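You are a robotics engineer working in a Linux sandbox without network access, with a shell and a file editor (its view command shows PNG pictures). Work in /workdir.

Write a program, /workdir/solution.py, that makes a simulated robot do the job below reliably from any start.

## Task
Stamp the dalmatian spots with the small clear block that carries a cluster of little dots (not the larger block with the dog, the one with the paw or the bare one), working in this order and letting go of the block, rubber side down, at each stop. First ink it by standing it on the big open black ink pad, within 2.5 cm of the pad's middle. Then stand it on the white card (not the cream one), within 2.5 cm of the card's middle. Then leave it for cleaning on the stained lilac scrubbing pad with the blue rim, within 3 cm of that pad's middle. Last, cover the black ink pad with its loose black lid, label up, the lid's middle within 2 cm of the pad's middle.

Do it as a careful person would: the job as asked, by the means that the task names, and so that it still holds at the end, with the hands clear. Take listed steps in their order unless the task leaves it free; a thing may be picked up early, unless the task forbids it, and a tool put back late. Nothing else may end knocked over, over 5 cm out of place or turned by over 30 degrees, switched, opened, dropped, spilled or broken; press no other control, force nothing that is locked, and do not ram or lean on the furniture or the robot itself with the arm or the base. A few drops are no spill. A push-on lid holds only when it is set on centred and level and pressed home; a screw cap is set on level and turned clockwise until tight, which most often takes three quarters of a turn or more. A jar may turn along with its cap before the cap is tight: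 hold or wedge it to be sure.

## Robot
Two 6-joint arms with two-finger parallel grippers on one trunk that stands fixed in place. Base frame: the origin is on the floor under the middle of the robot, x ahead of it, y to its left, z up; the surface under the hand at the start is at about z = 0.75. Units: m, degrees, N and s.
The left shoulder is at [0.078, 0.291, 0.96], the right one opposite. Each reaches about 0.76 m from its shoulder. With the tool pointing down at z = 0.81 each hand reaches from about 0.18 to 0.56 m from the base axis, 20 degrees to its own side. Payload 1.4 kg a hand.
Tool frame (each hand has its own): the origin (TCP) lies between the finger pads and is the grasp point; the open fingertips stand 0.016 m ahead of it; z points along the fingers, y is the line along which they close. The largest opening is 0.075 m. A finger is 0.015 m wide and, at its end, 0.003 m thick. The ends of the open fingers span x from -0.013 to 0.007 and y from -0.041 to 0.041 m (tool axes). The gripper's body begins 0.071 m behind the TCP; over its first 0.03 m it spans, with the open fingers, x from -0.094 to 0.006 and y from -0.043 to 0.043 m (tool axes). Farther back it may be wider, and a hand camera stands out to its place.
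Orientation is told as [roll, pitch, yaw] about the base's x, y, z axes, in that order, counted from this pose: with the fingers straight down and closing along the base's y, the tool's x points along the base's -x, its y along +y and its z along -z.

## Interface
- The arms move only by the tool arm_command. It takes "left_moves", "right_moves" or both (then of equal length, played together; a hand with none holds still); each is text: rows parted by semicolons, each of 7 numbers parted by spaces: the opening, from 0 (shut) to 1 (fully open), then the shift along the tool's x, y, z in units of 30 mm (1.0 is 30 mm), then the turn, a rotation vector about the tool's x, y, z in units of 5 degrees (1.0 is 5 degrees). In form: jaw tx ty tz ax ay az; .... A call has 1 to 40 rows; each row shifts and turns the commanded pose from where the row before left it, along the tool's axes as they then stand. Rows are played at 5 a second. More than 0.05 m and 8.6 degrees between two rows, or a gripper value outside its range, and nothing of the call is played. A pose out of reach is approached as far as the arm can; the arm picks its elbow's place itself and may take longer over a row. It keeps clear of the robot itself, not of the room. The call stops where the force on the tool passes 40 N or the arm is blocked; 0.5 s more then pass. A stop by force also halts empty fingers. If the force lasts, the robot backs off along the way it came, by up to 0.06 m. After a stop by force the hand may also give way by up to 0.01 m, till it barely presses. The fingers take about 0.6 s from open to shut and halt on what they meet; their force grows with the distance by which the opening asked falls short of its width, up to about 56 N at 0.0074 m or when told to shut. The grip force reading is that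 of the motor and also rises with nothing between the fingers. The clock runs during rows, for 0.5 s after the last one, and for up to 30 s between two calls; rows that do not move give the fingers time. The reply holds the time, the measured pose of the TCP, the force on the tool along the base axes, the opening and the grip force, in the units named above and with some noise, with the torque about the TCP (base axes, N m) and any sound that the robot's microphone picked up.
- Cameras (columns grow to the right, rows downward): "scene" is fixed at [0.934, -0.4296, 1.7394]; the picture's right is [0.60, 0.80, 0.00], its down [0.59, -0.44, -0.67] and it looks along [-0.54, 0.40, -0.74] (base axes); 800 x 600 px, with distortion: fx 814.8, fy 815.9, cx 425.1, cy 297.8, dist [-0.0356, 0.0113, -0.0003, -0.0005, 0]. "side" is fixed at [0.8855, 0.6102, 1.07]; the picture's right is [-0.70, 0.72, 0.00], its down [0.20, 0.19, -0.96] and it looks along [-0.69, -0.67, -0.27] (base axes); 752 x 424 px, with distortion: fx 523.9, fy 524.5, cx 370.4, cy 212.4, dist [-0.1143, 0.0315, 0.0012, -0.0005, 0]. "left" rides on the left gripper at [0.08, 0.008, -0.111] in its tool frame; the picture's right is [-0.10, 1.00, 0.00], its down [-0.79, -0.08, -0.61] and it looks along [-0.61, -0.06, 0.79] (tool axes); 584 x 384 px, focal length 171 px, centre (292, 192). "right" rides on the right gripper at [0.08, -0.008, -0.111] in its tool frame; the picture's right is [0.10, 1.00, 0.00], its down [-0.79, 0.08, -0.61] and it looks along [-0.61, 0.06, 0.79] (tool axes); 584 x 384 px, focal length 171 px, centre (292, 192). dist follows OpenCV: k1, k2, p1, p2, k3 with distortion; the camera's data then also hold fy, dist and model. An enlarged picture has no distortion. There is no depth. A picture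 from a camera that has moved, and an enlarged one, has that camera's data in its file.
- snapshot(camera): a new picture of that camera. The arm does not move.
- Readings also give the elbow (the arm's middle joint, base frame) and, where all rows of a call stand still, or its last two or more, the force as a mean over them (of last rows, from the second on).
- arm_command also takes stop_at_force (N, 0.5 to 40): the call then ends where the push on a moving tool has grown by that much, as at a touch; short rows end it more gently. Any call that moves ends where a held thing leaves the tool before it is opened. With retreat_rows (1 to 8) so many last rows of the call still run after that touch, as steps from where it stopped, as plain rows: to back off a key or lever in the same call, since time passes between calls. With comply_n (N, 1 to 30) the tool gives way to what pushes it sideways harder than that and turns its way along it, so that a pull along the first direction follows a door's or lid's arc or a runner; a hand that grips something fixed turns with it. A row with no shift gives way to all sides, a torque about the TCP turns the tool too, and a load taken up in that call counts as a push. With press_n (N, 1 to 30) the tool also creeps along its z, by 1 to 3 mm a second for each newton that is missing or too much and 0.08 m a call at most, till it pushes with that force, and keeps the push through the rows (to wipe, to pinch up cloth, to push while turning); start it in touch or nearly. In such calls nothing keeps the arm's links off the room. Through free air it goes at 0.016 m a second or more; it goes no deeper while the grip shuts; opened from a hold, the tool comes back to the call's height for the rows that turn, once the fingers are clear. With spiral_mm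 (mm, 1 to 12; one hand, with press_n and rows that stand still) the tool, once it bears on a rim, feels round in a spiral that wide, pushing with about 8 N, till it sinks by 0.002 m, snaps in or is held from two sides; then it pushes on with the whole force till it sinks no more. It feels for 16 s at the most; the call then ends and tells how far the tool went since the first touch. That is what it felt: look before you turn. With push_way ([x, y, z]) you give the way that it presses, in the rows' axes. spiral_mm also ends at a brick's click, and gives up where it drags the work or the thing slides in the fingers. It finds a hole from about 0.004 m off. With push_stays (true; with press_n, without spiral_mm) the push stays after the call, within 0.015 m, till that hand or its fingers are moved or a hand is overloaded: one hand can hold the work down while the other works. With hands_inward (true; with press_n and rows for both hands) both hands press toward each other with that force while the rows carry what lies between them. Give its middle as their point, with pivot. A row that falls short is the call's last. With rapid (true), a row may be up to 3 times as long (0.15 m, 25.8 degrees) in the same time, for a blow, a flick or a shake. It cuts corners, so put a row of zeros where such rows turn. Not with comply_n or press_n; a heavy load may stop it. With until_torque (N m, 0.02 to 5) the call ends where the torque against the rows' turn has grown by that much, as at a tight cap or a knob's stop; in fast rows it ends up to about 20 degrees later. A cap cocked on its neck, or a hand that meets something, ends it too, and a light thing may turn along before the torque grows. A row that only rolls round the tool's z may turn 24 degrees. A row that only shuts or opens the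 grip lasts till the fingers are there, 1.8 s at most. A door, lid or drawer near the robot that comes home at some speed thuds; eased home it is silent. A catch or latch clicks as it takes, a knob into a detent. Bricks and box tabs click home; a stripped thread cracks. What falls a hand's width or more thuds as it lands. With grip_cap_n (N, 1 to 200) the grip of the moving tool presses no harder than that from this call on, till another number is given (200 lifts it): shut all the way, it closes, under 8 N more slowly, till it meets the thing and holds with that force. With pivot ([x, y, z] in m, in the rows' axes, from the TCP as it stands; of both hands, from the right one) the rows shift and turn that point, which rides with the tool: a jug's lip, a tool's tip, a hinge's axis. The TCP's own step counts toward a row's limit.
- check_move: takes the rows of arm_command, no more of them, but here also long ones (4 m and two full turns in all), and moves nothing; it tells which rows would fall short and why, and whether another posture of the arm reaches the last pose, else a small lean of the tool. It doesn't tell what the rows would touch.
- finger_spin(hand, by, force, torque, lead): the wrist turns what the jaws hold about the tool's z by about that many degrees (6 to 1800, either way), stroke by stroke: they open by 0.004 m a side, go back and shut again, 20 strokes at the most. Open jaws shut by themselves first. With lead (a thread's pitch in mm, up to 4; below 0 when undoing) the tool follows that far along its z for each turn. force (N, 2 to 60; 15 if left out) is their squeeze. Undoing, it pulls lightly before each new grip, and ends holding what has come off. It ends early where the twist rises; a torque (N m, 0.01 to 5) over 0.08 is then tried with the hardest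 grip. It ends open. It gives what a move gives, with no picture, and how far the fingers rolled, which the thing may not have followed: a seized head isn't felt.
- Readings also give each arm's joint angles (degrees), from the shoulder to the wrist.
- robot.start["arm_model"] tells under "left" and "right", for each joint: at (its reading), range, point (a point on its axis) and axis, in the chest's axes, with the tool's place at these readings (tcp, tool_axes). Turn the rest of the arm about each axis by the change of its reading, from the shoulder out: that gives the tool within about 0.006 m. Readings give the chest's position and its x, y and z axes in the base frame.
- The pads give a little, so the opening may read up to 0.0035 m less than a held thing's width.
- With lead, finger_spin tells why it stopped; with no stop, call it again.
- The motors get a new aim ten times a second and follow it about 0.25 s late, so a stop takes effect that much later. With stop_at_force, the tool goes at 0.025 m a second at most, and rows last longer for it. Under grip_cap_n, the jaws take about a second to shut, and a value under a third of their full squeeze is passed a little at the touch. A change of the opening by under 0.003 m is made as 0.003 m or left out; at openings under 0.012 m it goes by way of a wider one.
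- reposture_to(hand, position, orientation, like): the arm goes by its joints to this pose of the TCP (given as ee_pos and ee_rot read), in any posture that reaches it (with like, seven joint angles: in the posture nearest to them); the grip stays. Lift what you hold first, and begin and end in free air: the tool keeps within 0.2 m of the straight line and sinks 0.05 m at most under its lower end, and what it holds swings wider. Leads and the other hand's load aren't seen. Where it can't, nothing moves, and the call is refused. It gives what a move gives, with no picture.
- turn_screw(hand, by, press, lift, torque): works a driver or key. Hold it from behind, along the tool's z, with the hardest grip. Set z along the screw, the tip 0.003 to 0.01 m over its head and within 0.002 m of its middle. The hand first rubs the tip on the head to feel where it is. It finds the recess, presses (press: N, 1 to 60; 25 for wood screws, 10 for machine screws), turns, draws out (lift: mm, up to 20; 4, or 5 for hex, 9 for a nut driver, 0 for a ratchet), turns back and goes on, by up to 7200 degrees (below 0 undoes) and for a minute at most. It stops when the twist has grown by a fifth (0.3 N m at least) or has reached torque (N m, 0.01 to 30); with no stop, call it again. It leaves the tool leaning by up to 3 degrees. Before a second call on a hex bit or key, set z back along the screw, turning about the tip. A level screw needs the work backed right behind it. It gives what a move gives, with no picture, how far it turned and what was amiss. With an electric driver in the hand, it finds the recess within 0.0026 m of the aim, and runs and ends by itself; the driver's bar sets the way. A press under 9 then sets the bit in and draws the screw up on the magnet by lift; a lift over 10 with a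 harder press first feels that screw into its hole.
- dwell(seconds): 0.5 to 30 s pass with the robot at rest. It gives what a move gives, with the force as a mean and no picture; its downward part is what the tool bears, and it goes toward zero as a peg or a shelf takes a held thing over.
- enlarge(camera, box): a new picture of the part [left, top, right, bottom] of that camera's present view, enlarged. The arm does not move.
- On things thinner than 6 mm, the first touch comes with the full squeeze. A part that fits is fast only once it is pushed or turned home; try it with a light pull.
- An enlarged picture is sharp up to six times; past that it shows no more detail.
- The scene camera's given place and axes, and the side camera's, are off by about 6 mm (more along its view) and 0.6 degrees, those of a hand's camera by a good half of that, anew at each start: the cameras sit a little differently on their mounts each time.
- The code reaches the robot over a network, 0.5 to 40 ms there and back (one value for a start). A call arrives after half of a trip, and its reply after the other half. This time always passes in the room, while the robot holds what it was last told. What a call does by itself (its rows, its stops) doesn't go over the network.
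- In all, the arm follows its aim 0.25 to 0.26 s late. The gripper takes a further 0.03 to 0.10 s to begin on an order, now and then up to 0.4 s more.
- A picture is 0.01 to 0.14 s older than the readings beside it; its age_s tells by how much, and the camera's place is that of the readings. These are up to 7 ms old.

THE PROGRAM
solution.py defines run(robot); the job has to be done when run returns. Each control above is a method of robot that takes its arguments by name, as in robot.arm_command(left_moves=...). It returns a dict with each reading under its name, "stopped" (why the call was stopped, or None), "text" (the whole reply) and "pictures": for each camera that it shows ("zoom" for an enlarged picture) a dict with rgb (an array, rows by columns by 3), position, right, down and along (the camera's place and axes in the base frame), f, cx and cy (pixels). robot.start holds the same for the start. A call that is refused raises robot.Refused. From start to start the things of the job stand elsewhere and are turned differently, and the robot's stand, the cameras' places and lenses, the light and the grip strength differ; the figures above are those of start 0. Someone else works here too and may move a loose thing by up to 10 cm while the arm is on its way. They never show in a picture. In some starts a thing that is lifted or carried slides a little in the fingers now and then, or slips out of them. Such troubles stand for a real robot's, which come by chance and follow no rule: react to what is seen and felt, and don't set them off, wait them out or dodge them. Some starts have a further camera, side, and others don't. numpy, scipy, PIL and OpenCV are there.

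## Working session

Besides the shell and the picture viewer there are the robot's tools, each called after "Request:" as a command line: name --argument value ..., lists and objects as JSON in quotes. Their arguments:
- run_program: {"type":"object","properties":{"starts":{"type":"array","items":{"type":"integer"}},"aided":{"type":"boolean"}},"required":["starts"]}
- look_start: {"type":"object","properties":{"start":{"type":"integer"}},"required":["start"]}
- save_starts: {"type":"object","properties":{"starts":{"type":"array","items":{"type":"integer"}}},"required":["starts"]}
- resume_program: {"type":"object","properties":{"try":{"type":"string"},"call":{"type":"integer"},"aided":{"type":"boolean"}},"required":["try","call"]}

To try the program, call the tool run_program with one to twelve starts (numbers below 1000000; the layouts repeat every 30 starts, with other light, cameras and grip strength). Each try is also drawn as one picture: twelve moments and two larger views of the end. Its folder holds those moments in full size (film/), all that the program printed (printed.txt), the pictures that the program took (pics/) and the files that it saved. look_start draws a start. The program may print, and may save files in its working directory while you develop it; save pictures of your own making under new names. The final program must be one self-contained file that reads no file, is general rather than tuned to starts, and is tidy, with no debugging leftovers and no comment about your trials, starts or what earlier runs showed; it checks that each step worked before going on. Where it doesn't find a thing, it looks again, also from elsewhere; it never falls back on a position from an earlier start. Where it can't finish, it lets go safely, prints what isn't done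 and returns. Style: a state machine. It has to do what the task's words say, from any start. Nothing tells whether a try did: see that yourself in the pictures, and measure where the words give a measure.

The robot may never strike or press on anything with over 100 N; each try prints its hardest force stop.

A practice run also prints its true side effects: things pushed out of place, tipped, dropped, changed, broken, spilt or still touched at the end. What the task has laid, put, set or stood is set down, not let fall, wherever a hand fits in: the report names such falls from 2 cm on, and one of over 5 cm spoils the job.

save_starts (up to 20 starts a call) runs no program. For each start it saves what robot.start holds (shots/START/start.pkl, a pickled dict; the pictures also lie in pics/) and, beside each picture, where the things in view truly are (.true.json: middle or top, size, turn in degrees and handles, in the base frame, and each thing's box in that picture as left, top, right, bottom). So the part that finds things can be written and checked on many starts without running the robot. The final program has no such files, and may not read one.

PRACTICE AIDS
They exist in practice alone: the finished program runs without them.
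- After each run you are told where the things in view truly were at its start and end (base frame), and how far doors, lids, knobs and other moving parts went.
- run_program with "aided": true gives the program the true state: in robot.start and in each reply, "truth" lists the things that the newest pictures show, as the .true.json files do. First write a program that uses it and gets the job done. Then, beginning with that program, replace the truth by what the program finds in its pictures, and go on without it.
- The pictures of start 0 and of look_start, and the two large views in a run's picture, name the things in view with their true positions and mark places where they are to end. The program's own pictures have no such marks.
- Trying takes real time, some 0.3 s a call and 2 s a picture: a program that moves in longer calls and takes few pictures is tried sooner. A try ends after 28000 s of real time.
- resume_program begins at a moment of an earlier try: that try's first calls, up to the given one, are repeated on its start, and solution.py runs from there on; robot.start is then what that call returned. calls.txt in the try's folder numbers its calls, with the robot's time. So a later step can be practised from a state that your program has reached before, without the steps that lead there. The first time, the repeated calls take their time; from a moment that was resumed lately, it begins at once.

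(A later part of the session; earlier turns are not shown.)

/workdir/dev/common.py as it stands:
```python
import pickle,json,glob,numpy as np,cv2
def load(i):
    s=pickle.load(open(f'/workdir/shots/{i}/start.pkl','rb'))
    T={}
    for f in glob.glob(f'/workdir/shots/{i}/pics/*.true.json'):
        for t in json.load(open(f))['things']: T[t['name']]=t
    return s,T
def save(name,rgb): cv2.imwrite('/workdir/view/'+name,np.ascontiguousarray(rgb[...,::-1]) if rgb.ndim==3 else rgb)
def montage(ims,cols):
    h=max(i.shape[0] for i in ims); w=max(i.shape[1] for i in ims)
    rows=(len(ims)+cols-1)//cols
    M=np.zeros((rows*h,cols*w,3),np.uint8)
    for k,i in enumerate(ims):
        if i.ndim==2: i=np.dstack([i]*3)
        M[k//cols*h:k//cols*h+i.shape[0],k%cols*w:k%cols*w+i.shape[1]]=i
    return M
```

```bash
cd /workdir && cat > dev/lib0.py <<'E'
import numpy as np, pickle, time, cv2
from scipy.spatial.transform import Rotation as Rot
np.set_printoptions(precision=4,suppress=True,linewidth=170)
R0=np.diag([-1.,1,-1])
def rot(rpy): return Rot.from_euler('xyz',rpy,degrees=True).as_matrix()@R0
def rpy(R): return Rot.from_matrix(R@R0).as_euler('xyz',degrees=True)
def tool(yaw,tilt): return rot([0,-tilt,yaw])
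BASE={'left':np.array([.06,.3]),'right':np.array([.06,-.3])}
def ik(side,p,R):
    W=p-0.044*R[:,0]-0.1663*R[:,2]
    v=W[:2]-BASE[side]; r=np.hypot(*v); u=np.r_[v/r,0]; n=np.array([-u[1],u[0],0])
    s=R[:,2]@n; d=R[:,2]-s*n; d/=np.linalg.norm(d)
    a=r-0.02-0.074*(d@u); h=W[2]-0.96-0.074*d[2]
    D=np.hypot(a,h); l1,l2=.264,.2523
    b=np.arccos(np.clip((D*D-l1*l1-l2*l2)/(2*l1*l2),-1,1))
    j2=np.arctan2(a,h)-np.arctan2(l2*np.sin(b),l1+l2*np.cos(b))
    j4=np.arctan2(d@u,d[2])%(2*np.pi)-j2-b
    x0=np.cross(n,d)
    j6=np.arctan2(np.cross(x0,R[:,0])@R[:,2],x0@R[:,0])
    return l1+l2-D,np.degrees([np.arctan2(u[1],u[0]),j2,b,j4,np.arcsin(s),j6])+[0,0,13.75,-13.75,90,0]
class Arm:
    def __init__(s,robot,side,log):
        s.robot=robot;s.side=side;s.log=log;s.read(robot.start);s.cp=s.p.copy();s.cR=s.R.copy();s.jaw=1
    def read(s,r):
        s.r=r;s.p=np.array(r[s.side+'_ee_pos']);s.R=rot(r[s.side+'_ee_rot']);s.q=np.array(r[s.side+'_joint angles']);s.f=np.array(r[s.side+'_force']);s.w=r[s.side+'_opening']
    def rows(s,way,jaw,step=0.03,ang=7):
        out=[];p0,R=s.cp,s.cR.copy()
        for p1,R1 in way:
            rv=Rot.from_matrix(R.T@R1).as_rotvec()
            n=int(max(1,np.ceil(np.linalg.norm(p1-p0)/step),np.ceil(np.degrees(np.linalg.norm(rv))/ang)))
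            for i in range(n):
                d=R.T@(p1-p0)/n/0.03; a=np.degrees(rv/n)/5
                out.append(' '.join(f'{v:.5f}' for v in [jaw,*d,*a])); R=R@Rot.from_rotvec(rv/n).as_matrix()
            p0=p1
        return out
    def go(s,way,jaw=None,step=0.03,**kw):
        if jaw is not None: s.jaw=jaw
        way=[(np.array(p,float),R) for p,R in way]
        rw=s.rows(way,s.jaw,step)
        for k in range(0,len(rw),40):
            r=s.robot.arm_command(**{s.side+'_moves':'; '.join(rw[k:k+40])},**kw); s.read(r)
        s.cp,s.cR=way[-1]
        print(s.side,'t',r['t'],'cmd',s.cp,rpy(s.cR).round(1),'err mm',((s.p-s.cp)*1e3).round(1),np.degrees(Rot.from_matrix(s.R@s.cR.T).as_rotvec()).round(1),'F',s.f,'w',s.w,r[s.side+'_finger_force'],'q',s.q,r['stopped'] or '',[l for l in r['text'].split('\n') if not l.startswith(('left_','right_','chest','t:','left joints','right joints'))])
        return r
    def pic(s,tag,box=None,cam=None):
        cam=cam or s.side
        r=s.robot.snapshot(camera=cam) if box is None else s.robot.enlarge(camera=cam,box=[int(v) for v in box])
        c=list(r['pictures'].values())[0]
        s.log.append(dict(tag=tag,cam=cam,pic=c,p=s.p,R=s.R,q=s.q,w=s.w,side=s.side,truth={t['name']:t for t in r.get('truth',[])}))
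        return c
def proj(c,P):
    d=np.asarray(P)-c['position']; z=d@c['along']
    return np.array([c['cx']+c['f']*(d@c['right'])/z,c['cy']+c['f']*(d@c['down'])/z]).T
def boxat(c,P,zoom):
    u,v=proj(c,P);H,W=c['rgb'].shape[:2];w,h=W/zoom,H/zoom
    u=np.clip(u,w/2,W-w/2);v=np.clip(v,h/2,H-h/2)
    return [u-w/2,v-h/2,u+w/2,v+h/2]
E
cat > dev/exp1.py <<'E'
def run(robot):
    log=[];s=robot.start
    T={t['name']:t for t in s['truth']}
    A={h:Arm(robot,h,log) for h in ('left','right')}
    for h in A: print(ik(h,A[h].p,A[h].R),A[h].q)
    N=['small acrylic block','black ink pad','black ink pad lid','stamp scrubbing pad','white card scrap']
    a=A['right']
    for cam in ('side','scene'):
        for n in N[:4]: a.pic(n,boxat(s['pictures'][cam],T[n]['centre'],6),cam)
    A['left'].go([([.3,.3,.95],tool(0,0))])
    for n,yaw,tilt,dz in [(N[2],90,0,.1),(N[2],90,0,.05),(N[2],0,0,.1),(N[1],-55,0,.1),(N[1],35,0,.1),(N[1],35,0,.05),(N[0],31,25,.1),(N[0],31,25,.05)]:
        c=np.array(T[n]['centre'])
        a.go([(c+[0,0,dz],tool(yaw,tilt))]); print('   ',ik('right',a.p,a.R))
        k=a.pic(n); a.pic(n,boxat(k,c,3.5 if n==N[0] else 2))
    for i in range(8): a.go([(a.cp+[0,0,-.002],a.cR)])
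    for i in range(10): a.go([(a.cp+[0,0,.003],a.cR)])
    a.go([([.3,-.3,.95],tool(0,0))])
    a=A['left']
    for n,yaw,tilt,dz in [(N[3],0,0,.1),(N[3],0,0,.05),(N[3],-90,0,.1),(N[4],-15,25,.1),(N[4],-15,25,.05),(N[0],-59,35,.1),(N[0],-59,35,.05),(N[1],-45,10,.1)]:
        c=np.array(T[n]['centre'])
        a.go([(c+[0,0,dz],tool(yaw,tilt))]); print('   ',ik('left',a.p,a.R))
        k=a.pic(n); a.pic(n,boxat(k,c,3.5 if n==N[0] else 2))
    pickle.dump(log,open('log.pkl','wb'))
E
cat dev/lib0.py dev/exp1.py > solution.py
```

```text
(no output)
```

Request:
run_program --starts '[0]' --aided true

```text
start 0: the program ran to its end; ended at 48 s after 76 calls; force stops 0; side effects: none; picture: runs/004_start0/film.png
truly, at the start (base frame, m): small acrylic block middle [0.546, -0.013, 0.762], turned 31.0 degrees; black ink pad middle [0.394, -0.054, 0.757], turned -55.0 degrees; white card scrap middle [0.583, 0.16, 0.75], its own corners [[0.541, 0.215, 0.75], [0.541, 0.107, 0.75], [0.625, 0.106, 0.75], [0.625, 0.214, 0.75]], 100% lying open; stamp scrubbing pad middle [0.285, 0.239, 0.757], turned 89.0 degrees; black ink pad lid middle [0.25, -0.107, 0.755], turned -90.0 degrees
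truly, at the end (base frame, m): small acrylic block middle [0.546, -0.013, 0.762], turned 31.0 degrees; black ink pad middle [0.394, -0.054, 0.757], turned -55.0 degrees; white card scrap middle [0.583, 0.16, 0.75], its own corners [[0.541, 0.215, 0.75], [0.541, 0.107, 0.75], [0.625, 0.106, 0.75], [0.625, 0.214, 0.75]], 100% lying open; stamp scrubbing pad middle [0.285, 0.239, 0.757], turned 89.0 degrees; black ink pad lid middle [0.25, -0.107, 0.755], turned -90.0 degrees; dog stamp middle [0.672, 0.048, 0.769], turned -90.0 degrees; large acrylic block middle [0.673, 0.047, 0.758], turned 90.0 degrees; bowl stamp middle [0.644, -0.265, 0.756], turned -90.0 degrees; bone stamp middle [0.69, -0.223, 0.756], turned -90.0 degrees; stamp case lid middle [0.669, -0.265, 0.766], turned to -0.0 degrees (shut 0.0, open 178.0); stamp case middle [0.667, -0.265, 0.754], turned -90.0 degrees; mister pump head middle [0.65, -0.425, 0.861], slid to -0.0 (shut 0.0, open 0.005); stamp cleaner mister middle [0.65, -0.425, 0.799], turned -90.0 degrees; heart stamp middle [0.688, -0.305, 0.756], turned -90.0 degrees; heat tool switch middle [0.583, -0.551, 0.806], slid to 0.0 (shut 0.0, open 0.014); heat tool middle [0.572, -0.55, 0.775], turned -90.0 degrees
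truly, parts that move: stamping platform lid turns from 0 (shut) to 180 (open) degrees: -0.3 at the start, -0.3 to -0.3 on the way, -0.3 at the end; stamp case lid turns from 0 (shut) to 178 (open) degrees: -0 at the start, -0 to -0 on the way, -0 at the end; mister pump head slides from 0 (shut) to 5 (open) mm: -0 at the start, -0 to -0 on the way, -0 at the end; heat tool switch slides from 0 (shut) to 14 (open) mm: 0 at the start, 0 to 0 on the way, 0 at the end
] err mm [ 0.8  0.1 -4.3] [-0.3  0.   0.1] F [-6.9 -2.6 -0.6] w 0.075 0.1 q [30.6 62.1  0.  47.3 45.8 90.1 -0.5]  []
right t 34.0 cmd [ 0.3  -0.3   0.95] [0. 0. 0.] err mm [ 2.1  2.2 -1.7] [ 0.2 -0.1 -0.3] F [5.6 0.4 1.4] w 0.075 0.0 q [  0.3   3.4   0.  108.3  68.1  89.8   0.5]  []
left t 35.3 cmd [0.285 0.239 0.857] [0. 0. 0.] err mm [4.1 0.7 2.2] [-0.2 -0.3 -0. ] F [1.3 1.  2.1] w 0.075 0.0 q [ 12.3   8.1   0.  124.5  47.   89.8  12.4]  []
    (np.float64(0.22265767271381032), array([-12.3731,   8.1061, 124.4673,  47.0908,  89.8689, -12.373 ]))
left t 36.2 cmd [0.285 0.239 0.807] [0. 0. 0.] err mm [2.6 0.3 1.8] [-0.3 -0.4 -0. ] F [0.  0.3 3.5] w 0.075 0.1 q [ 12.5  14.6   0.  130.4  34.6  89.8  12.5]  []
    (np.float64(0.2447722285580493), array([-12.4747,  14.5838, 130.3385,  34.6224,  89.7935, -12.4744]))
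left t 39.3 cmd [0.285 0.239 0.857] [  0.   0. -90.] err mm [ 1.5  0.5 -1.6] [-0.1  0.1  0.7] F [ 2.8 -1.1  0. ] w 0.075 0.1 q [ 24.6   2.8   0.  131.4  45.9  89.9 -64.7]  []
    (np.float64(0.2491010604267418), array([-24.6262,   2.7495, 131.4657,  45.8324,  89.8668,  64.674 ]))
left t 42.2 cmd [0.583 0.16  0.85 ] [  0. -25. -15.] err mm [-2.   0.1  3.7] [-0.7 -0.8 -0.7] F [-10.5   3.3  -0.9] w 0.075 0.0 q [14.8 50.8  0.  61.6 41.6 89.2 -0.6]  []
    (np.float64(0.04463677003910027), array([-14.8354,  50.7032,  61.7633,  41.5403,  89.2087,   0.5974]))
left t 43.1 cmd [0.583 0.16  0.8  ] [  0. -25. -15.] err mm [-0.7 -1.4  6.2] [-0.7 -0.7 -0.7] F [-0.1 -0.1  2.4] w 0.075 0.0 q [14.9 54.2  0.  66.4 33.5 89.2 -0.5]  []
    (np.float64(0.05331588004235299), array([-14.9618,  54.217 ,  66.3003,  33.5879,  89.2649,   0.4842]))
left t 45.0 cmd [ 0.546 -0.013  0.862] [  0. -35. -59.] err mm [6.4 2.8 7.5] [-0.5 -1.3  0.6] F [-4.1  2.1  1.2] w 0.075 0.1 q [ 29.4  54.1   0.   54.8  38.1  74.1 -24.5]  []
    (np.float64(0.03269742447715335), array([-29.452 ,  54.1491,  54.7618,  38.2229,  74.1089,  24.4749]))
left t 46.0 cmd [ 0.546 -0.013  0.812] [  0. -35. -59.] err mm [5.5 1.8 5.6] [-0.  -0.5  0.6] F [ 1.1 -0.5  2. ] w 0.075 0.1 q [ 29.6  57.8   0.   59.5  30.7  74.1 -24.4]  []
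    (np.float64(0.04064501547958144), array([-29.5797,  57.7857,  59.5356,  30.725 ,  74.1227,  24.3886]))
left t 47.7 cmd [ 0.394 -0.054  0.857] [  0. -10. -45.] err mm [-2.1 -2.3  3.6] [-0.7 -0.4 -0.4] F [ 2.8 -2.7  1.2] w 0.075 0.1 q [46.9 53.8  0.  52.5 62.9 90.   1.4]  []
    (np.float64(0.029148008459717267), array([-46.9245,  53.8039,  52.4492,  62.9455,  90.0857,  -1.4975]))
```

```bash
cd /workdir && grep "^right" runs/004_start0/printed.txt | cut -c1-150 | sed 's/ w 0.075.*//' ; python3 -c "
import sys; sys.path.insert(0,'dev')
from common import *
log=pickle.load(open('runs/004_start0/log.pkl','rb'))
ims=[l['pic']['rgb'] for l in log]
g=lambda i:(255*(i/255.)**.6).astype(np.uint8)
save('m0.png',montage([cv2.resize(g(i),(584,int(584*i.shape[0]/i.shape[1]))) for i in ims[:4]+[ims[k] for k in (11,13,15,19)]],2))
"
```

```text
right t 5.0 cmd [ 0.25  -0.107  0.855] [ 0.  0. 90.] err mm [ 0.2 -1.  -0.1] [-0.6  0.6 -0.3] F [1.3 1.8 0.2]
right t 5.9 cmd [ 0.25  -0.107  0.805] [ 0.  0. 90.] err mm [1.3 0.5 4.2] [ 0.5 -0.3 -0.2] F [-0.4 -0.3  1.3]
right t 9.1 cmd [ 0.25  -0.107  0.855] [0. 0. 0.] err mm [ 0.2  1.1 -4. ] [-0.3  0.3  0.7] F [ 4.2  3.6 -1. ]
right t 11.2 cmd [ 0.394 -0.054  0.857] [  0.   0. -55.] err mm [-0.2  2.   0.2] [ 0.3 -0.4  0.3] F [-6.4 -2.6  0.2]
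right t 14.4 cmd [ 0.394 -0.054  0.857] [ 0.  0. 35.] err mm [0.1 0.  2.5] [ 0.2 -0.3 -0.5] F [-6.4 -4.6 -0.2]
right t 15.3 cmd [ 0.394 -0.054  0.807] [ 0.  0. 35.] err mm [3.7 1.8 4.2] [ 0.3 -0.5 -0.4] F [1.3 1.5 1.6]
right t 17.0 cmd [ 0.546 -0.013  0.862] [  0. -25.  31.] err mm [-0.4 -1.7  2. ] [-0.1 -0.3 -0. ] F [-12.7  -7.4  -2.1]
right t 17.9 cmd [ 0.546 -0.013  0.812] [  0. -25.  31.] err mm [-0.6 -1.4  2.2] [-0.1 -0.3 -0. ] F [4.5 3.5 0.7]
right t 18.6 cmd [ 0.546 -0.013  0.81 ] [  0. -25.  31.] err mm [-0.7 -1.4  4. ] [-0.1 -0.3 -0. ] F [ 0.4 -0.7  1.8]
right t 19.3 cmd [ 0.546 -0.013  0.808] [  0. -25.  31.] err mm [-1.2 -0.9  2.9] [-0.2 -0.1  0.1] F [-6.5 -3.6  0.9]
right t 20.0 cmd [ 0.546 -0.013  0.806] [  0. -25.  31.] err mm [-0.7 -0.2  3.5] [-0.2 -0.1  0.1] F [-7.2 -4.2  0.3]
right t 20.8 cmd [ 0.546 -0.013  0.804] [  0. -25.  31.] err mm [-0.7 -0.3  5. ] [-0.2 -0.1  0.1] F [-2.9 -2.4  1. ]
right t 21.4 cmd [ 0.546 -0.013  0.802] [  0. -25.  31.] err mm [0.2 0.  5.5] [-0.2 -0.2  0.1] F [-4.2 -2.   0.5]
right t 22.1 cmd [ 0.546 -0.013  0.8  ] [  0. -25.  31.] err mm [-0.2 -0.3  4.9] [-0.3 -0.1  0.1] F [-5.9 -4.2  1.1]
right t 22.9 cmd [ 0.546 -0.013  0.798] [  0. -25.  31.] err mm [1.3 0.7 6.5] [-0.1 -0.4  0.1] F [-0.4 -0.2  1.2]
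right t 23.6 cmd [ 0.546 -0.013  0.796] [  0. -25.  31.] err mm [1.1 0.7 6.4] [-0.1 -0.3  0.1] F [-1.3 -0.2  0.9]
right t 24.2 cmd [ 0.546 -0.013  0.799] [  0. -25.  31.] err mm [1.  0.7 3.6] [-0.1 -0.3  0.1] F [-0.2 -0.6  0.8]
right t 24.9 cmd [ 0.546 -0.013  0.802] [  0. -25.  31.] err mm [0.9 0.  0.9] [-0.1 -0.3  0.1] F [1.5 0.9 0. ]
right t 25.6 cmd [ 0.546 -0.013  0.805] [  0. -25.  31.] err mm [-0.5 -0.4 -2.8] [-0.3  0.   0.1] F [-4.1 -2.8 -0.6]
right t 26.4 cmd [ 0.546 -0.013  0.808] [  0. -25.  31.] err mm [-0.6 -0.4 -3. ] [-0.3  0.   0.1] F [-4.9 -3.5 -0.5]
right t 27.1 cmd [ 0.546 -0.013  0.811] [  0. -25.  31.] err mm [2.4 1.4 1.5] [-0.  -0.5  0.1] F [-6.1 -3.9 -1.4]
right t 27.8 cmd [ 0.546 -0.013  0.814] [  0. -25.  31.] err mm [ 1.6  0.8 -1.3] [-0.2 -0.2  0.1] F [4.3 1.8 0.6]
right t 28.5 cmd [ 0.546 -0.013  0.817] [  0. -25.  31.] err mm [ 0.2 -0.6 -3.9] [-0.4  0.1 -0. ] F [-1.6 -1.6 -1.3]
right t 29.3 cmd [ 0.546 -0.013  0.82 ] [  0. -25.  31.] err mm [ 0.4 -1.2 -5.6] [-0.4  0.2 -0. ] F [ 8.1  5.5 -0.1]
right t 30.0 cmd [ 0.546 -0.013  0.823] [  0. -25.  31.] err mm [-0.7 -0.9 -7. ] [-0.5  0.3  0.1] F [-7.4 -3.3 -0.5]
right t 30.7 cmd [ 0.546 -0.013  0.826] [  0. -25.  31.] err mm [ 0.8  0.1 -4.3] [-0.3  0.   0.1] F [-6.9 -2.6 -0.6]
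right t 34.0 cmd [ 0.3  -0.3   0.95] [0. 0. 0.] err mm [ 2.1  2.2 -1.7] [ 0.2 -0.1 -0.3] F [5.6 0.4 1.4]
```

View /workdir/view/m0.png

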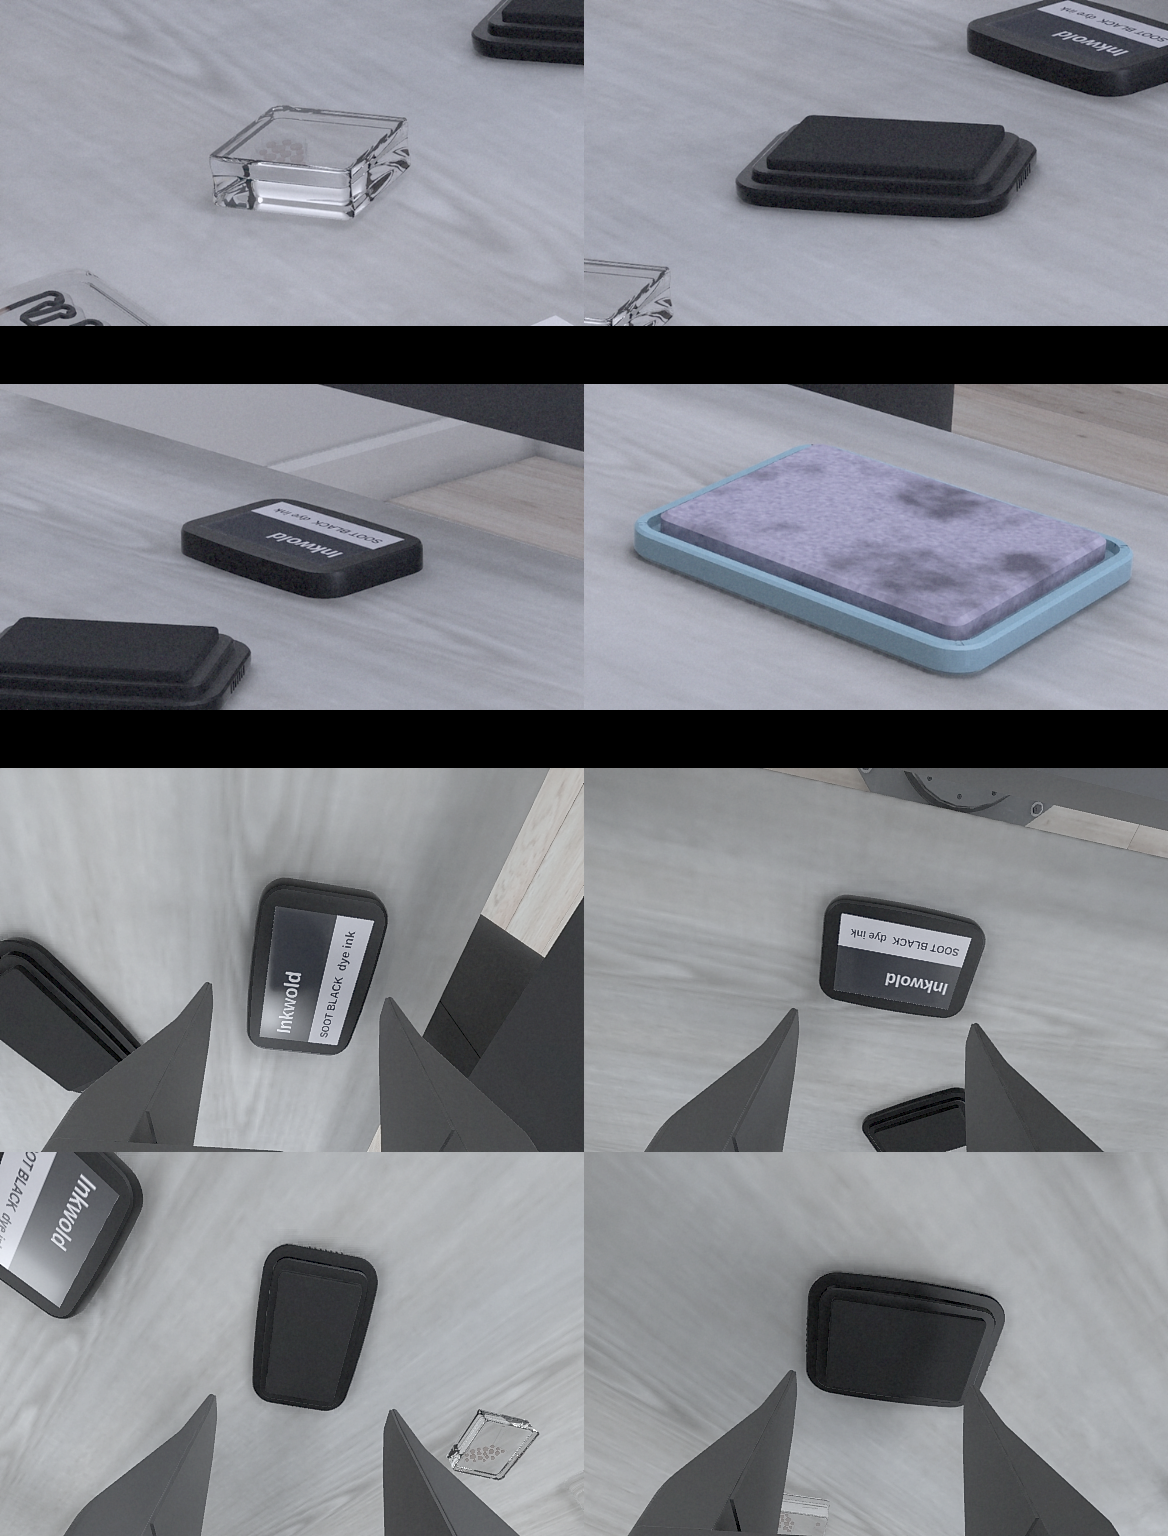

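```bash
cd /workdir && cat > dev/fit0.py <<'E'
import sys; sys.path.insert(0,'/workdir/dev')
from common import *
from lib0 import *
from scipy.optimize import least_squares
from scipy import ndimage as ndi
def ring(a,b,r,z,n=7):
    t=np.linspace(0,np.pi/2,n);out=[]
    for k,(sx,sy) in enumerate([(1,1),(-1,1),(-1,-1),(1,-1)]):
        out.append(np.c_[sx*(a/2-r)+r*np.cos(t+k*np.pi/2),sy*(b/2-r)+r*np.sin(t+k*np.pi/2),np.full(n,z)])
    return np.vstack(out)
def place(P,x,y,yaw):
    c,s=np.cos(yaw),np.sin(yaw)
    return np.c_[x+c*P[:,0]-s*P[:,1],y+s*P[:,0]+c*P[:,1],.75+P[:,2]]
def camR(c): return np.c_[c['right'],c['down'],c['along']]
def moved(c,d):
    R=Rot.from_rotvec(d[3:6]).as_matrix()@camR(c)
    return dict(c,position=c['position']+d[:3],right=R[:,0],down=R[:,1],along=R[:,2])
def dark_contour(c,uv):
    g=cv2.GaussianBlur(c['rgb'].astype(np.float32).mean(2),(0,0),1)
    return g
if __name__=='__main__':
    log=pickle.load(open('runs/004_start0/log.pkl','rb'))
    ims=[]
    for k in (21,23,35,37,29,31):
        ims.append(log[k]['pic']['rgb'])
    save('m0.png',montage(ims,2))
E
python3 dev/fit0.py
```

```text
(no output)
```

View /workdir/view/m0.png

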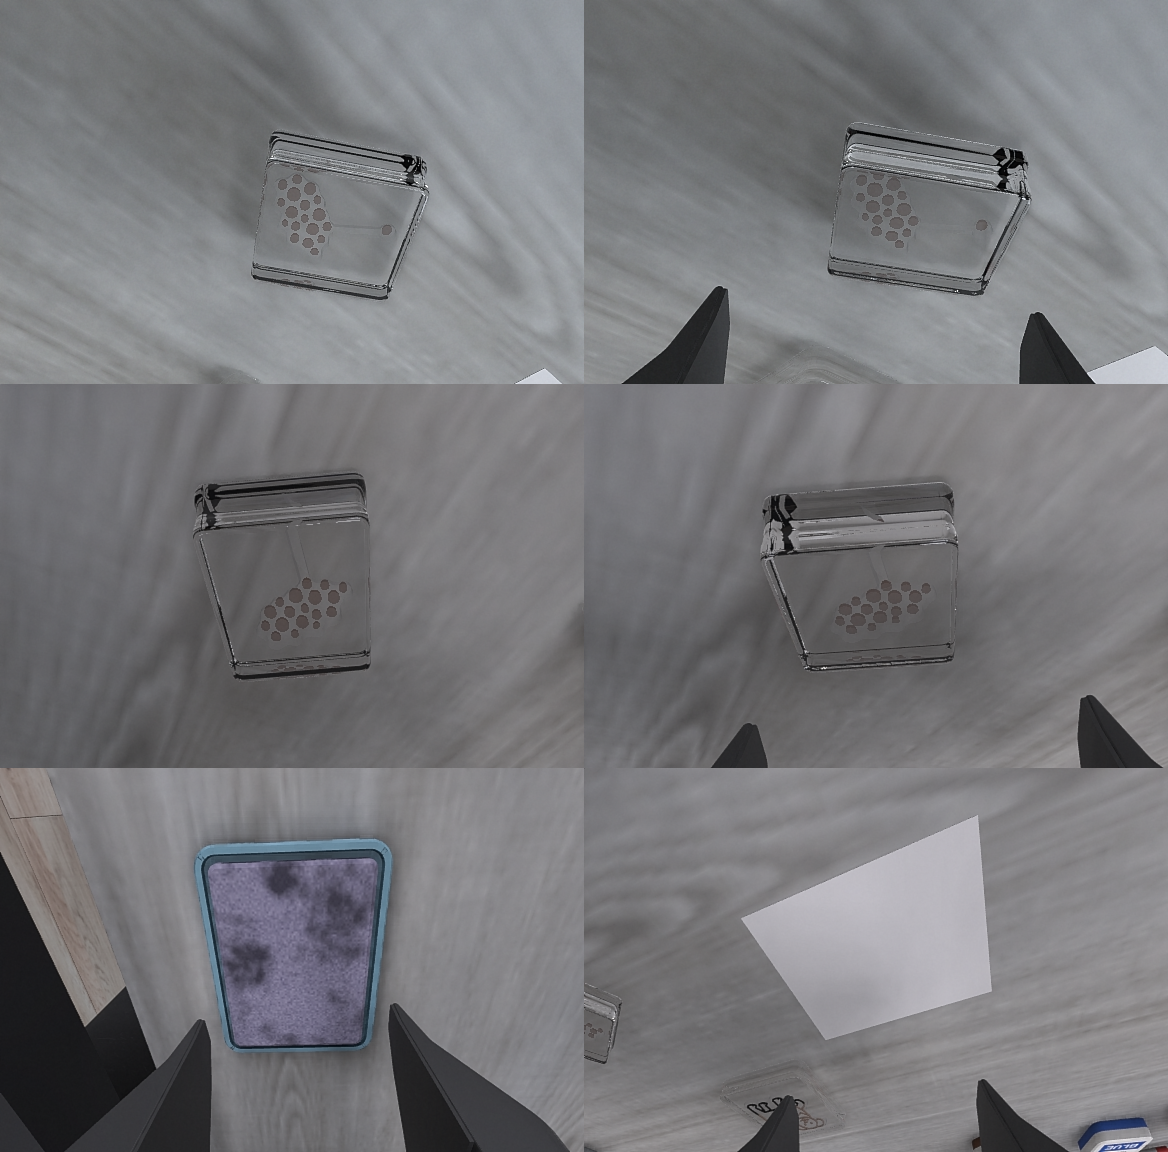

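```bash
cd /workdir && cat > dev/fit1.py <<'E'
from fit0 import *
SH={'pad':lambda v:np.vstack([ring(v[0],v[1],v[2],0.0005),ring(v[0],v[1],v[2],v[3]),ring(v[4],v[5],v[6],.0148)]),
    'lid':lambda v:np.vstack([ring(v[0],v[1],v[2],0.0003),ring(v[0],v[1],v[2],v[3])]),
    'scrub':lambda v:np.vstack([ring(v[0],v[1],v[2],0.0005),ring(v[0],v[1],v[2],v[3]),ring(v[4],v[5],v[6],.0138)]),
    'card':lambda v:ring(v[0],v[1],0.0002,0.0003,2)}
V0={'pad':[.1,.069,.014,.005,.078,.048,.003],'lid':[.097,.066,.013,.010],'scrub':[.128,.104,.012,.009,.112,.088,.006],'card':[.108,.084]}
NM={'pad':'black ink pad','lid':'black ink pad lid','scrub':'stamp scrubbing pad','card':'white card scrap'}
def tpose(t):
    if 'corners' in t:
        C=np.array(t['own_corners']);d=(C[1]-C[0])+(C[2]-C[3]);return np.r_[C.mean(0)[:2],np.arctan2(d[1],d[0])]
    return np.r_[t['centre'][:2],np.radians(t['yaw'])]
def feat(c,k):
    x=c['rgb'].astype(np.float32)
    if k in('pad','lid'): f=np.log(x.mean(2)+25)
    elif k=='card': f=-np.log(x.mean(2)+25)*3
    else: f=-(x[...,2]-x[...,0])/(x.mean(2)+20)*3
    return cv2.GaussianBlur(f,(0,0),.8)
def edges(c,F,P,rng):
    if ((P-c['position'])@c['along']).min()<.03: return None
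    uv=proj(c,P);h=cv2.convexHull(uv.astype(np.float32),returnPoints=False)[:,0]
    I=[];J=[];W=[];N=[]
    for i,j in zip(h,np.roll(h,-1)):
        d=uv[j]-uv[i];L=np.hypot(*d)
        if L<.3: continue
        n=max(1,int(L/4))
        for w in (np.arange(n)+.5)/n: I.append(i);J.append(j);W.append(w);N.append([d[1]/L,-d[0]/L])
    I,J,W,N=map(np.array,(I,J,W,N))
    q=proj(c,P[I]*(1-W[:,None])+P[J]*W[:,None]); s=np.arange(-rng,rng+.1,.5)
    X=q[:,None]+s[None,:,None]*N[:,None]
    pr=ndi.map_coordinates(F,[X[...,1]-.5,X[...,0]-.5],order=1,cval=np.nan)
    g=pr[:,3:]-pr[:,:-3]; ok=np.isfinite(g).all(1); g=np.nan_to_num(g); k=g.argmax(1); k2=np.clip(k,1,g.shape[1]-2); r=np.arange(len(k))
    a,b,e=g[r,k2-1],g[r,k2],g[r,k2+1]; off=np.clip((a-e)/(2*(a-2*b+e)-1e-9),-1,1)
    t=s[0]+.75+.5*(k2+off); ok&=(k==k2)&(b>.12)
    return I[ok],J[ok],W[ok],N[ok],(q+t[:,None]*N)[ok]
def res(c,P,E):
    I,J,W,N,o=E
    return ((proj(c,P[I]*(1-W[:,None])+P[J]*W[:,None])-o)*N).sum(1)
def fitcam(c,objs,d0=np.zeros(6),V=V0,rngs=(30,20,12,8,5,3,3)):
    d=d0.copy();F={k:feat(c,k) for k in objs};P={k:place(SH[k](V[k]),*objs[k]) for k in objs}
    for rng in rngs:
        cc=moved(c,d);E={k:edges(cc,F[k],P[k],rng) for k in objs};E={k:e for k,e in E.items() if e is not None and len(e[0])>10}
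        if not E: return d,None,{}
        f=lambda d:np.r_[np.concatenate([res(moved(c,d),P[k],E[k]) for k in E]),d[:3]/.01,d[3:]/.08]
        r=least_squares(f,d,loss='cauchy',f_scale=max(rng/6,.5),x_scale=.01);d=r.x
    return d,np.median(abs(r.fun)),E
if __name__=='__main__':
    log=pickle.load(open('runs/004_start0/log.pkl','rb'));T=load(0)[1]
    objs={k:tpose(T[n]) for k,n in NM.items()};ims=[]
    for i in range(8,len(log),2):
        l=log[i];d,m,E=fitcam(l['pic'],objs)
        z=log[i+1];d2,m2,E2=fitcam(z['pic'],objs,d,rngs=(8,5,3,3))
        Q=Rot.from_rotvec(d[3:]).as_matrix();c=l['pic'];tcp=c['position']+d[:3]+Q@(l['p']-c['position'])-l['p']
        print(i,l['side'],l['q'][[0,1,3,4,5,6]].round(0),'cam',(d[:3]*1e3).round(1),'tcp',(tcp*1e3).round(1),'rot tool',np.degrees(l['R'].T@d[3:]).round(1),'%.2f'%m,{k:len(e[0]) for k,e in E.items()},(d2[:3]*1e3).round(1),np.degrees(l['R'].T@d2[3:]).round(1))
        im=c['rgb'].copy()
        for k in objs:
            uv=proj(moved(c,d),place(SH[k](V0[k]),*objs[k]))
            if k in E: cv2.polylines(im,[cv2.convexHull(((uv-.5)*16).astype(np.int32))],True,(255,0,0),1,cv2.LINE_AA,4)
        ims.append(im)
    save('m0.png',montage([ims[k] for k in (1,3,5,6,9,13)],2))
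E
cd /workdir && PYTHONPATH=dev python3 dev/fit1.py
```

```text
Traceback (most recent call last):
  File "/workdir/dev/fit1.py", line 1, in <module>
    from fit0 import *
  File "/workdir/dev/fit0.py", line 2, in <module>
    from common import *
  File "/workdir/dev/common.py", line 1, in <module>
    import pickle,json,glob,numpy as np,cv2
ModuleNotFoundError: No module named 'cv2'
```

```bash
cd /workdir && echo $PYTHONPATH; sed -i '1i import sys; sys.path.insert(0,"/workdir/dev")' dev/fit1.py && python3 dev/fit1.py
```

```text
8 right [ 51.  14. 118.  48.  90. -39.] cam [19.9 -5.4  3.1] tcp [11.9 -8.8  1.6] rot tool [-1.7  1.4 -3.3] 0.31 {'pad': 62, 'lid': 65, 'card': 42} [20.2 -8.9 -0.2] [-2.   0.3 -3.1]
10 right [ 51.  19. 124.  36.  90. -39.] cam [20.4 -5.2  4.4] tcp [12.2 -8.7  2.6] rot tool [-1.7  1.5 -3.5] 0.26 {'pad': 54, 'lid': 72, 'card': 46} [ 27.2 -12.7  -0.7] [-3.8 -1.4 -3.5]
12 right [ 40.  15. 119.  47.  90.  39.] cam [  7.3 -12.2   6.1] tcp [  3.1 -10.8   3.3] rot tool [ 1.7  1.8 -3.5] 0.38 {'pad': 40, 'lid': 67, 'scrub': 75, 'card': 14} [13. -3. 10.] [ 4.   3.4 -3.4]
14 right [30. 36. 85. 58. 90. 85.] cam [-1.7 -6.6  2. ] tcp [-1.8 -6.1  1.6] rot tool [ 2.4 -0.  -3.5] 0.22 {'pad': 69, 'lid': 73, 'card': 69} [-5.  -4.5 -0.6] [ 2.3 -1.  -4.1]
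16 right [36. 46. 68. 66. 90.  2.] cam [ 15.5 -11.    4. ] tcp [ 9.1 -9.8  1.1] rot tool [-0.1  2.  -3.3] 0.31 {'pad': 60, 'lid': 37, 'scrub': 69, 'card': 21} [  2.5 -14.4   1. ] [ 1.2 -0.8 -3.1]
18 right [36. 50. 73. 57. 90.  2.] cam [ 10.6 -13.6   3.3] tcp [  6.1 -11.4   1.9] rot tool [ 0.2  1.  -3.4] 0.40 {'pad': 74, 'lid': 13, 'scrub': 69, 'card': 17} [ 2.2 -7.9  3.4] [ 2.8  0.1 -2.7]
20 right [30. 60. 42. 53. 90. -1.] cam [ 10.9 -12.3  -0.3] tcp [ 5.5 -9.5 -4.9] rot tool [ 0.   2.1 -3.8] 0.07 {'card': 35} [ 10.9 -12.3  -0.3] [ 0.   2.1 -3.8]
22 right [30. 61. 51. 43. 90. -0.] cam [  -4.6  122.  -100.3] tcp [ 32.1  74.  -25.1] rot tool [ 45.  -24.6  -3.5] 0.29 {'card': 40} [ -0.6  -0.4 -80.5] [ 18.2 -26.9 -11.7]
24 left [ 12.   8. 124.  47.  90.  12.] cam [ 7.7 -2.7 -3.4] tcp [ 6.5  1.2 -4.5] rot tool [-0.8  0.7 -1.7] 0.21 {'pad': 49, 'lid': 34, 'scrub': 102, 'card': 25} [ 5.  -4.  -3.6] [-1.1  0.1 -1.9]
26 left [ 12.  15. 130.  35.  90.  12.] cam [ 7.8 -2.5 -2.6] tcp [ 6.6  1.  -3.7] rot tool [-0.7  0.7 -1.5] 0.21 {'pad': 55, 'scrub': 104, 'card': 12} [ 6.  -4.  -2.9] [-1.1  0.2 -1.9]
28 left [ 25.   3. 131.  46.  90. -65.] cam [-3.  -5.6 -1.9] tcp [-1.5 -2.3 -4.3] rot tool [ 0.3  1.8 -1.6] 0.21 {'pad': 13, 'lid': 19, 'scrub': 100, 'card': 70} [-3.  -4.4 -2.3] [ 0.4  1.6 -2. ]
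30 left [15. 51. 62. 42. 89. -1.] cam [ 6.6 -6.1 -0.5] tcp [ 5.9 -3.  -3.6] rot tool [-0.5  1.5 -1.3] 0.06 {'card': 94} [ 6.7 -6.8  0.2] [-0.7  1.6 -1.3]
32 left [15. 54. 66. 34. 89. -0.] cam [ 6.9 -5.4 -0. ] tcp [ 6.2 -2.1 -3.3] rot tool [-0.6  1.5 -1.4] 0.07 {'card': 101} [ 6.9 -5.9  0.5] [-0.7  1.7 -1.4]
34 left [ 29.  54.  55.  38.  74. -24.] cam [-0.9  5.2 13.4] tcp [3.2 9.2 9.1] rot tool [-2.1  1.9 -1. ] 0.20 {'pad': 86} [-0.9  5.2 13.4] [-2.1  1.9 -1. ]
36 left [ 30.  58.  60.  31.  74. -24.] cam [-6.8 12.   0. ] tcp [ 1.4 16.9 -0.1] rot tool [-2.   0.1 -4.1] 0.21 {'pad': 93} [-6.8 12.   0. ] [-2.   0.1 -4.1]
38 left [47. 54. 52. 63. 90.  1.] cam [ 5.4 -3.5 -2.5] tcp [ 6.   0.7 -5.4] rot tool [-0.9  1.7 -1.1] 0.26 {'pad': 70, 'lid': 72, 'card': 72} [-0.8 -8.9 -1.5] [-3.   1.8 -1.5]
```

View /workdir/view/m0.png

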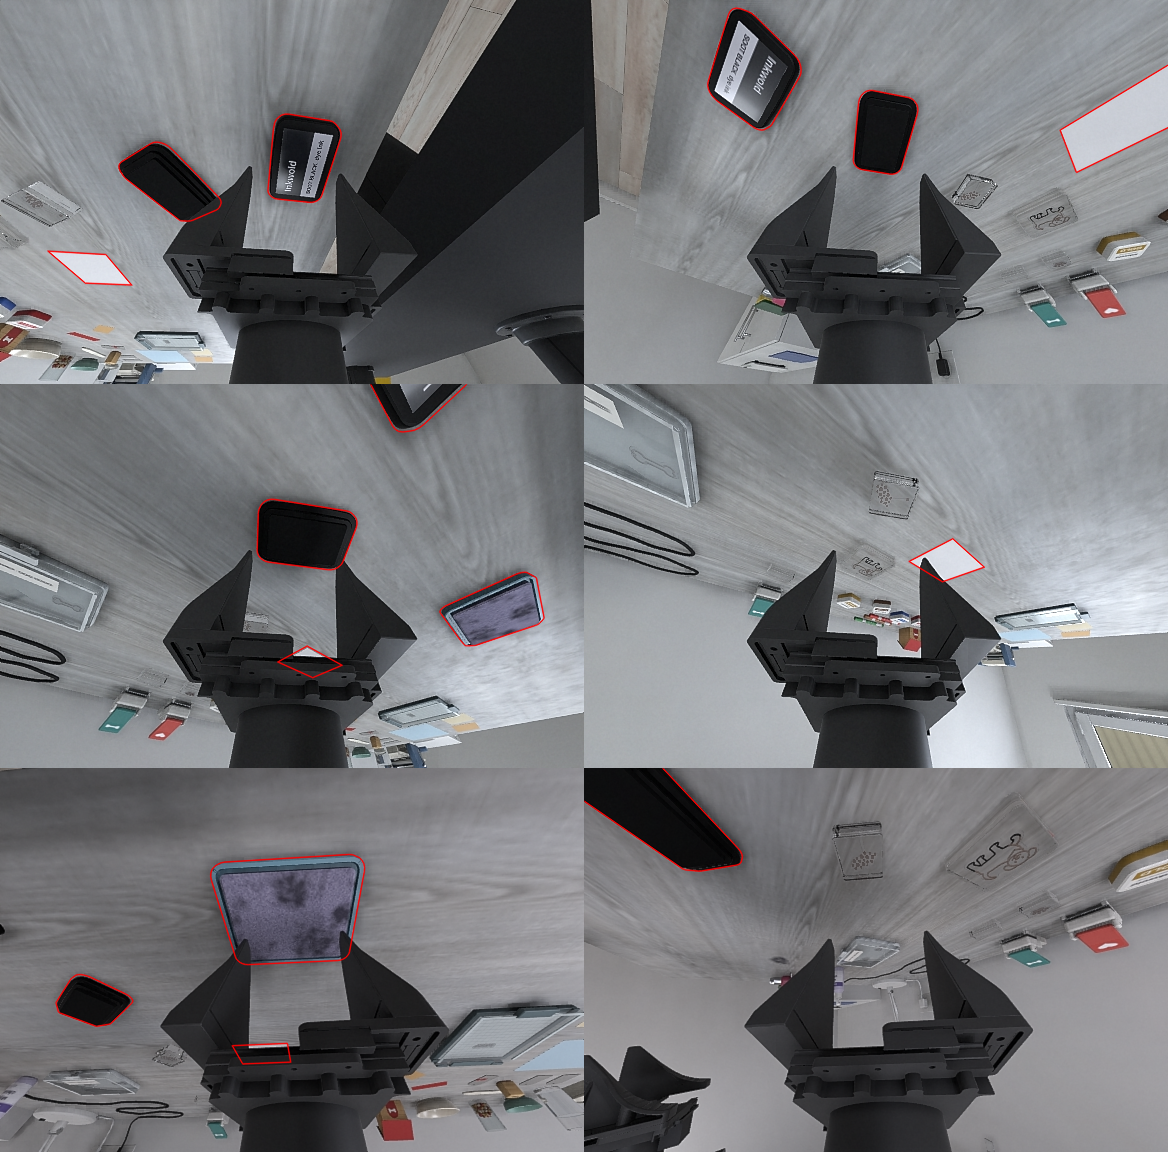

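```bash
cd /workdir && cat > dev/exp2.py <<'E'
def run(robot):
    log=[];s=robot.start
    T={t['name']:t for t in s['truth']}
    rng=np.random.default_rng(int(s['left_ee_pos'][0]*1e4))
    A={h:Arm(robot,h,log) for h in ('left','right')}
    N=['small acrylic block','black ink pad','black ink pad lid','stamp scrubbing pad','white card scrap']
    log.append(dict(tag='start',start=s,truth=T))
    park={'left':np.array([.3,.36,.97]),'right':np.array([.3,-.36,.97])}
    for h in A: A[h].go([(park[h],tool(0,0))]); A[h].pic('park'); A[h].pic('fingers',[202,140,382,258])
    a=A['left']
    a.pic('scene',None,'scene')
    for z in (3,6): a.pic('block%d'%z,boxat(s['pictures']['scene'],T[N[0]]['centre'],z),'scene')
    for h,names in (('right',[2,2,1,1,0,0,1,2,0]),('left',[3,3,4,4,0,0,1,1,4])):
        a=A[h];cur=np.r_[park[h],0,0]
        def to(new):
            n=max(1,int(abs(new[3]-cur[3])/30)+1)
            return [((cur+(new-cur)*k/n)[:3],tool(*(cur+(new-cur)*k/n)[3:])) for k in range(1,n+1)]
        for k in names:
            c=np.array(T[N[k]]['centre'])
            for _ in range(300):
                new=np.r_[c+[rng.uniform(-.03,.03),rng.uniform(-.03,.03),rng.uniform(.06,.14)],rng.uniform(-120,120),rng.choice([0,0,10,20,30,40])]
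                ok=True
                for t in np.linspace(.1,1,10):
                    m=cur+(new-cur)*t;R=tool(*m[3:]);mg,q=ik(h,m[:3],R)
                    ok&=mg>.004 and abs(q[3])<85 and abs(q[5])<110 and 25<q[4]<155 and (m[:3]+.08*R[:,0]-.11*R[:,2])[0]>.2 and m[0]>.23
                if ok: break
            else: continue
            a.go(to(new),step=.04);cur=new
            p=a.pic(N[k])
            if k==0: a.pic('blockzoom',boxat(p,c,3))
            elif rng.random()<.3: a.pic('zoom',boxat(p,c,2))
        new=np.r_[park[h],0,0];a.go(to(new),step=.04)
        a.pic('park');a.pic('fingers',[202,140,382,258])
    pickle.dump(log,open('log.pkl','wb'))
E
(sed 's/^        print(s.side/        if r["stopped"] or np.linalg.norm(s.p-s.cp)>.02: print(s.side/' dev/lib0.py; cat dev/exp2.py) > solution.py
```

```text
(no output)
```

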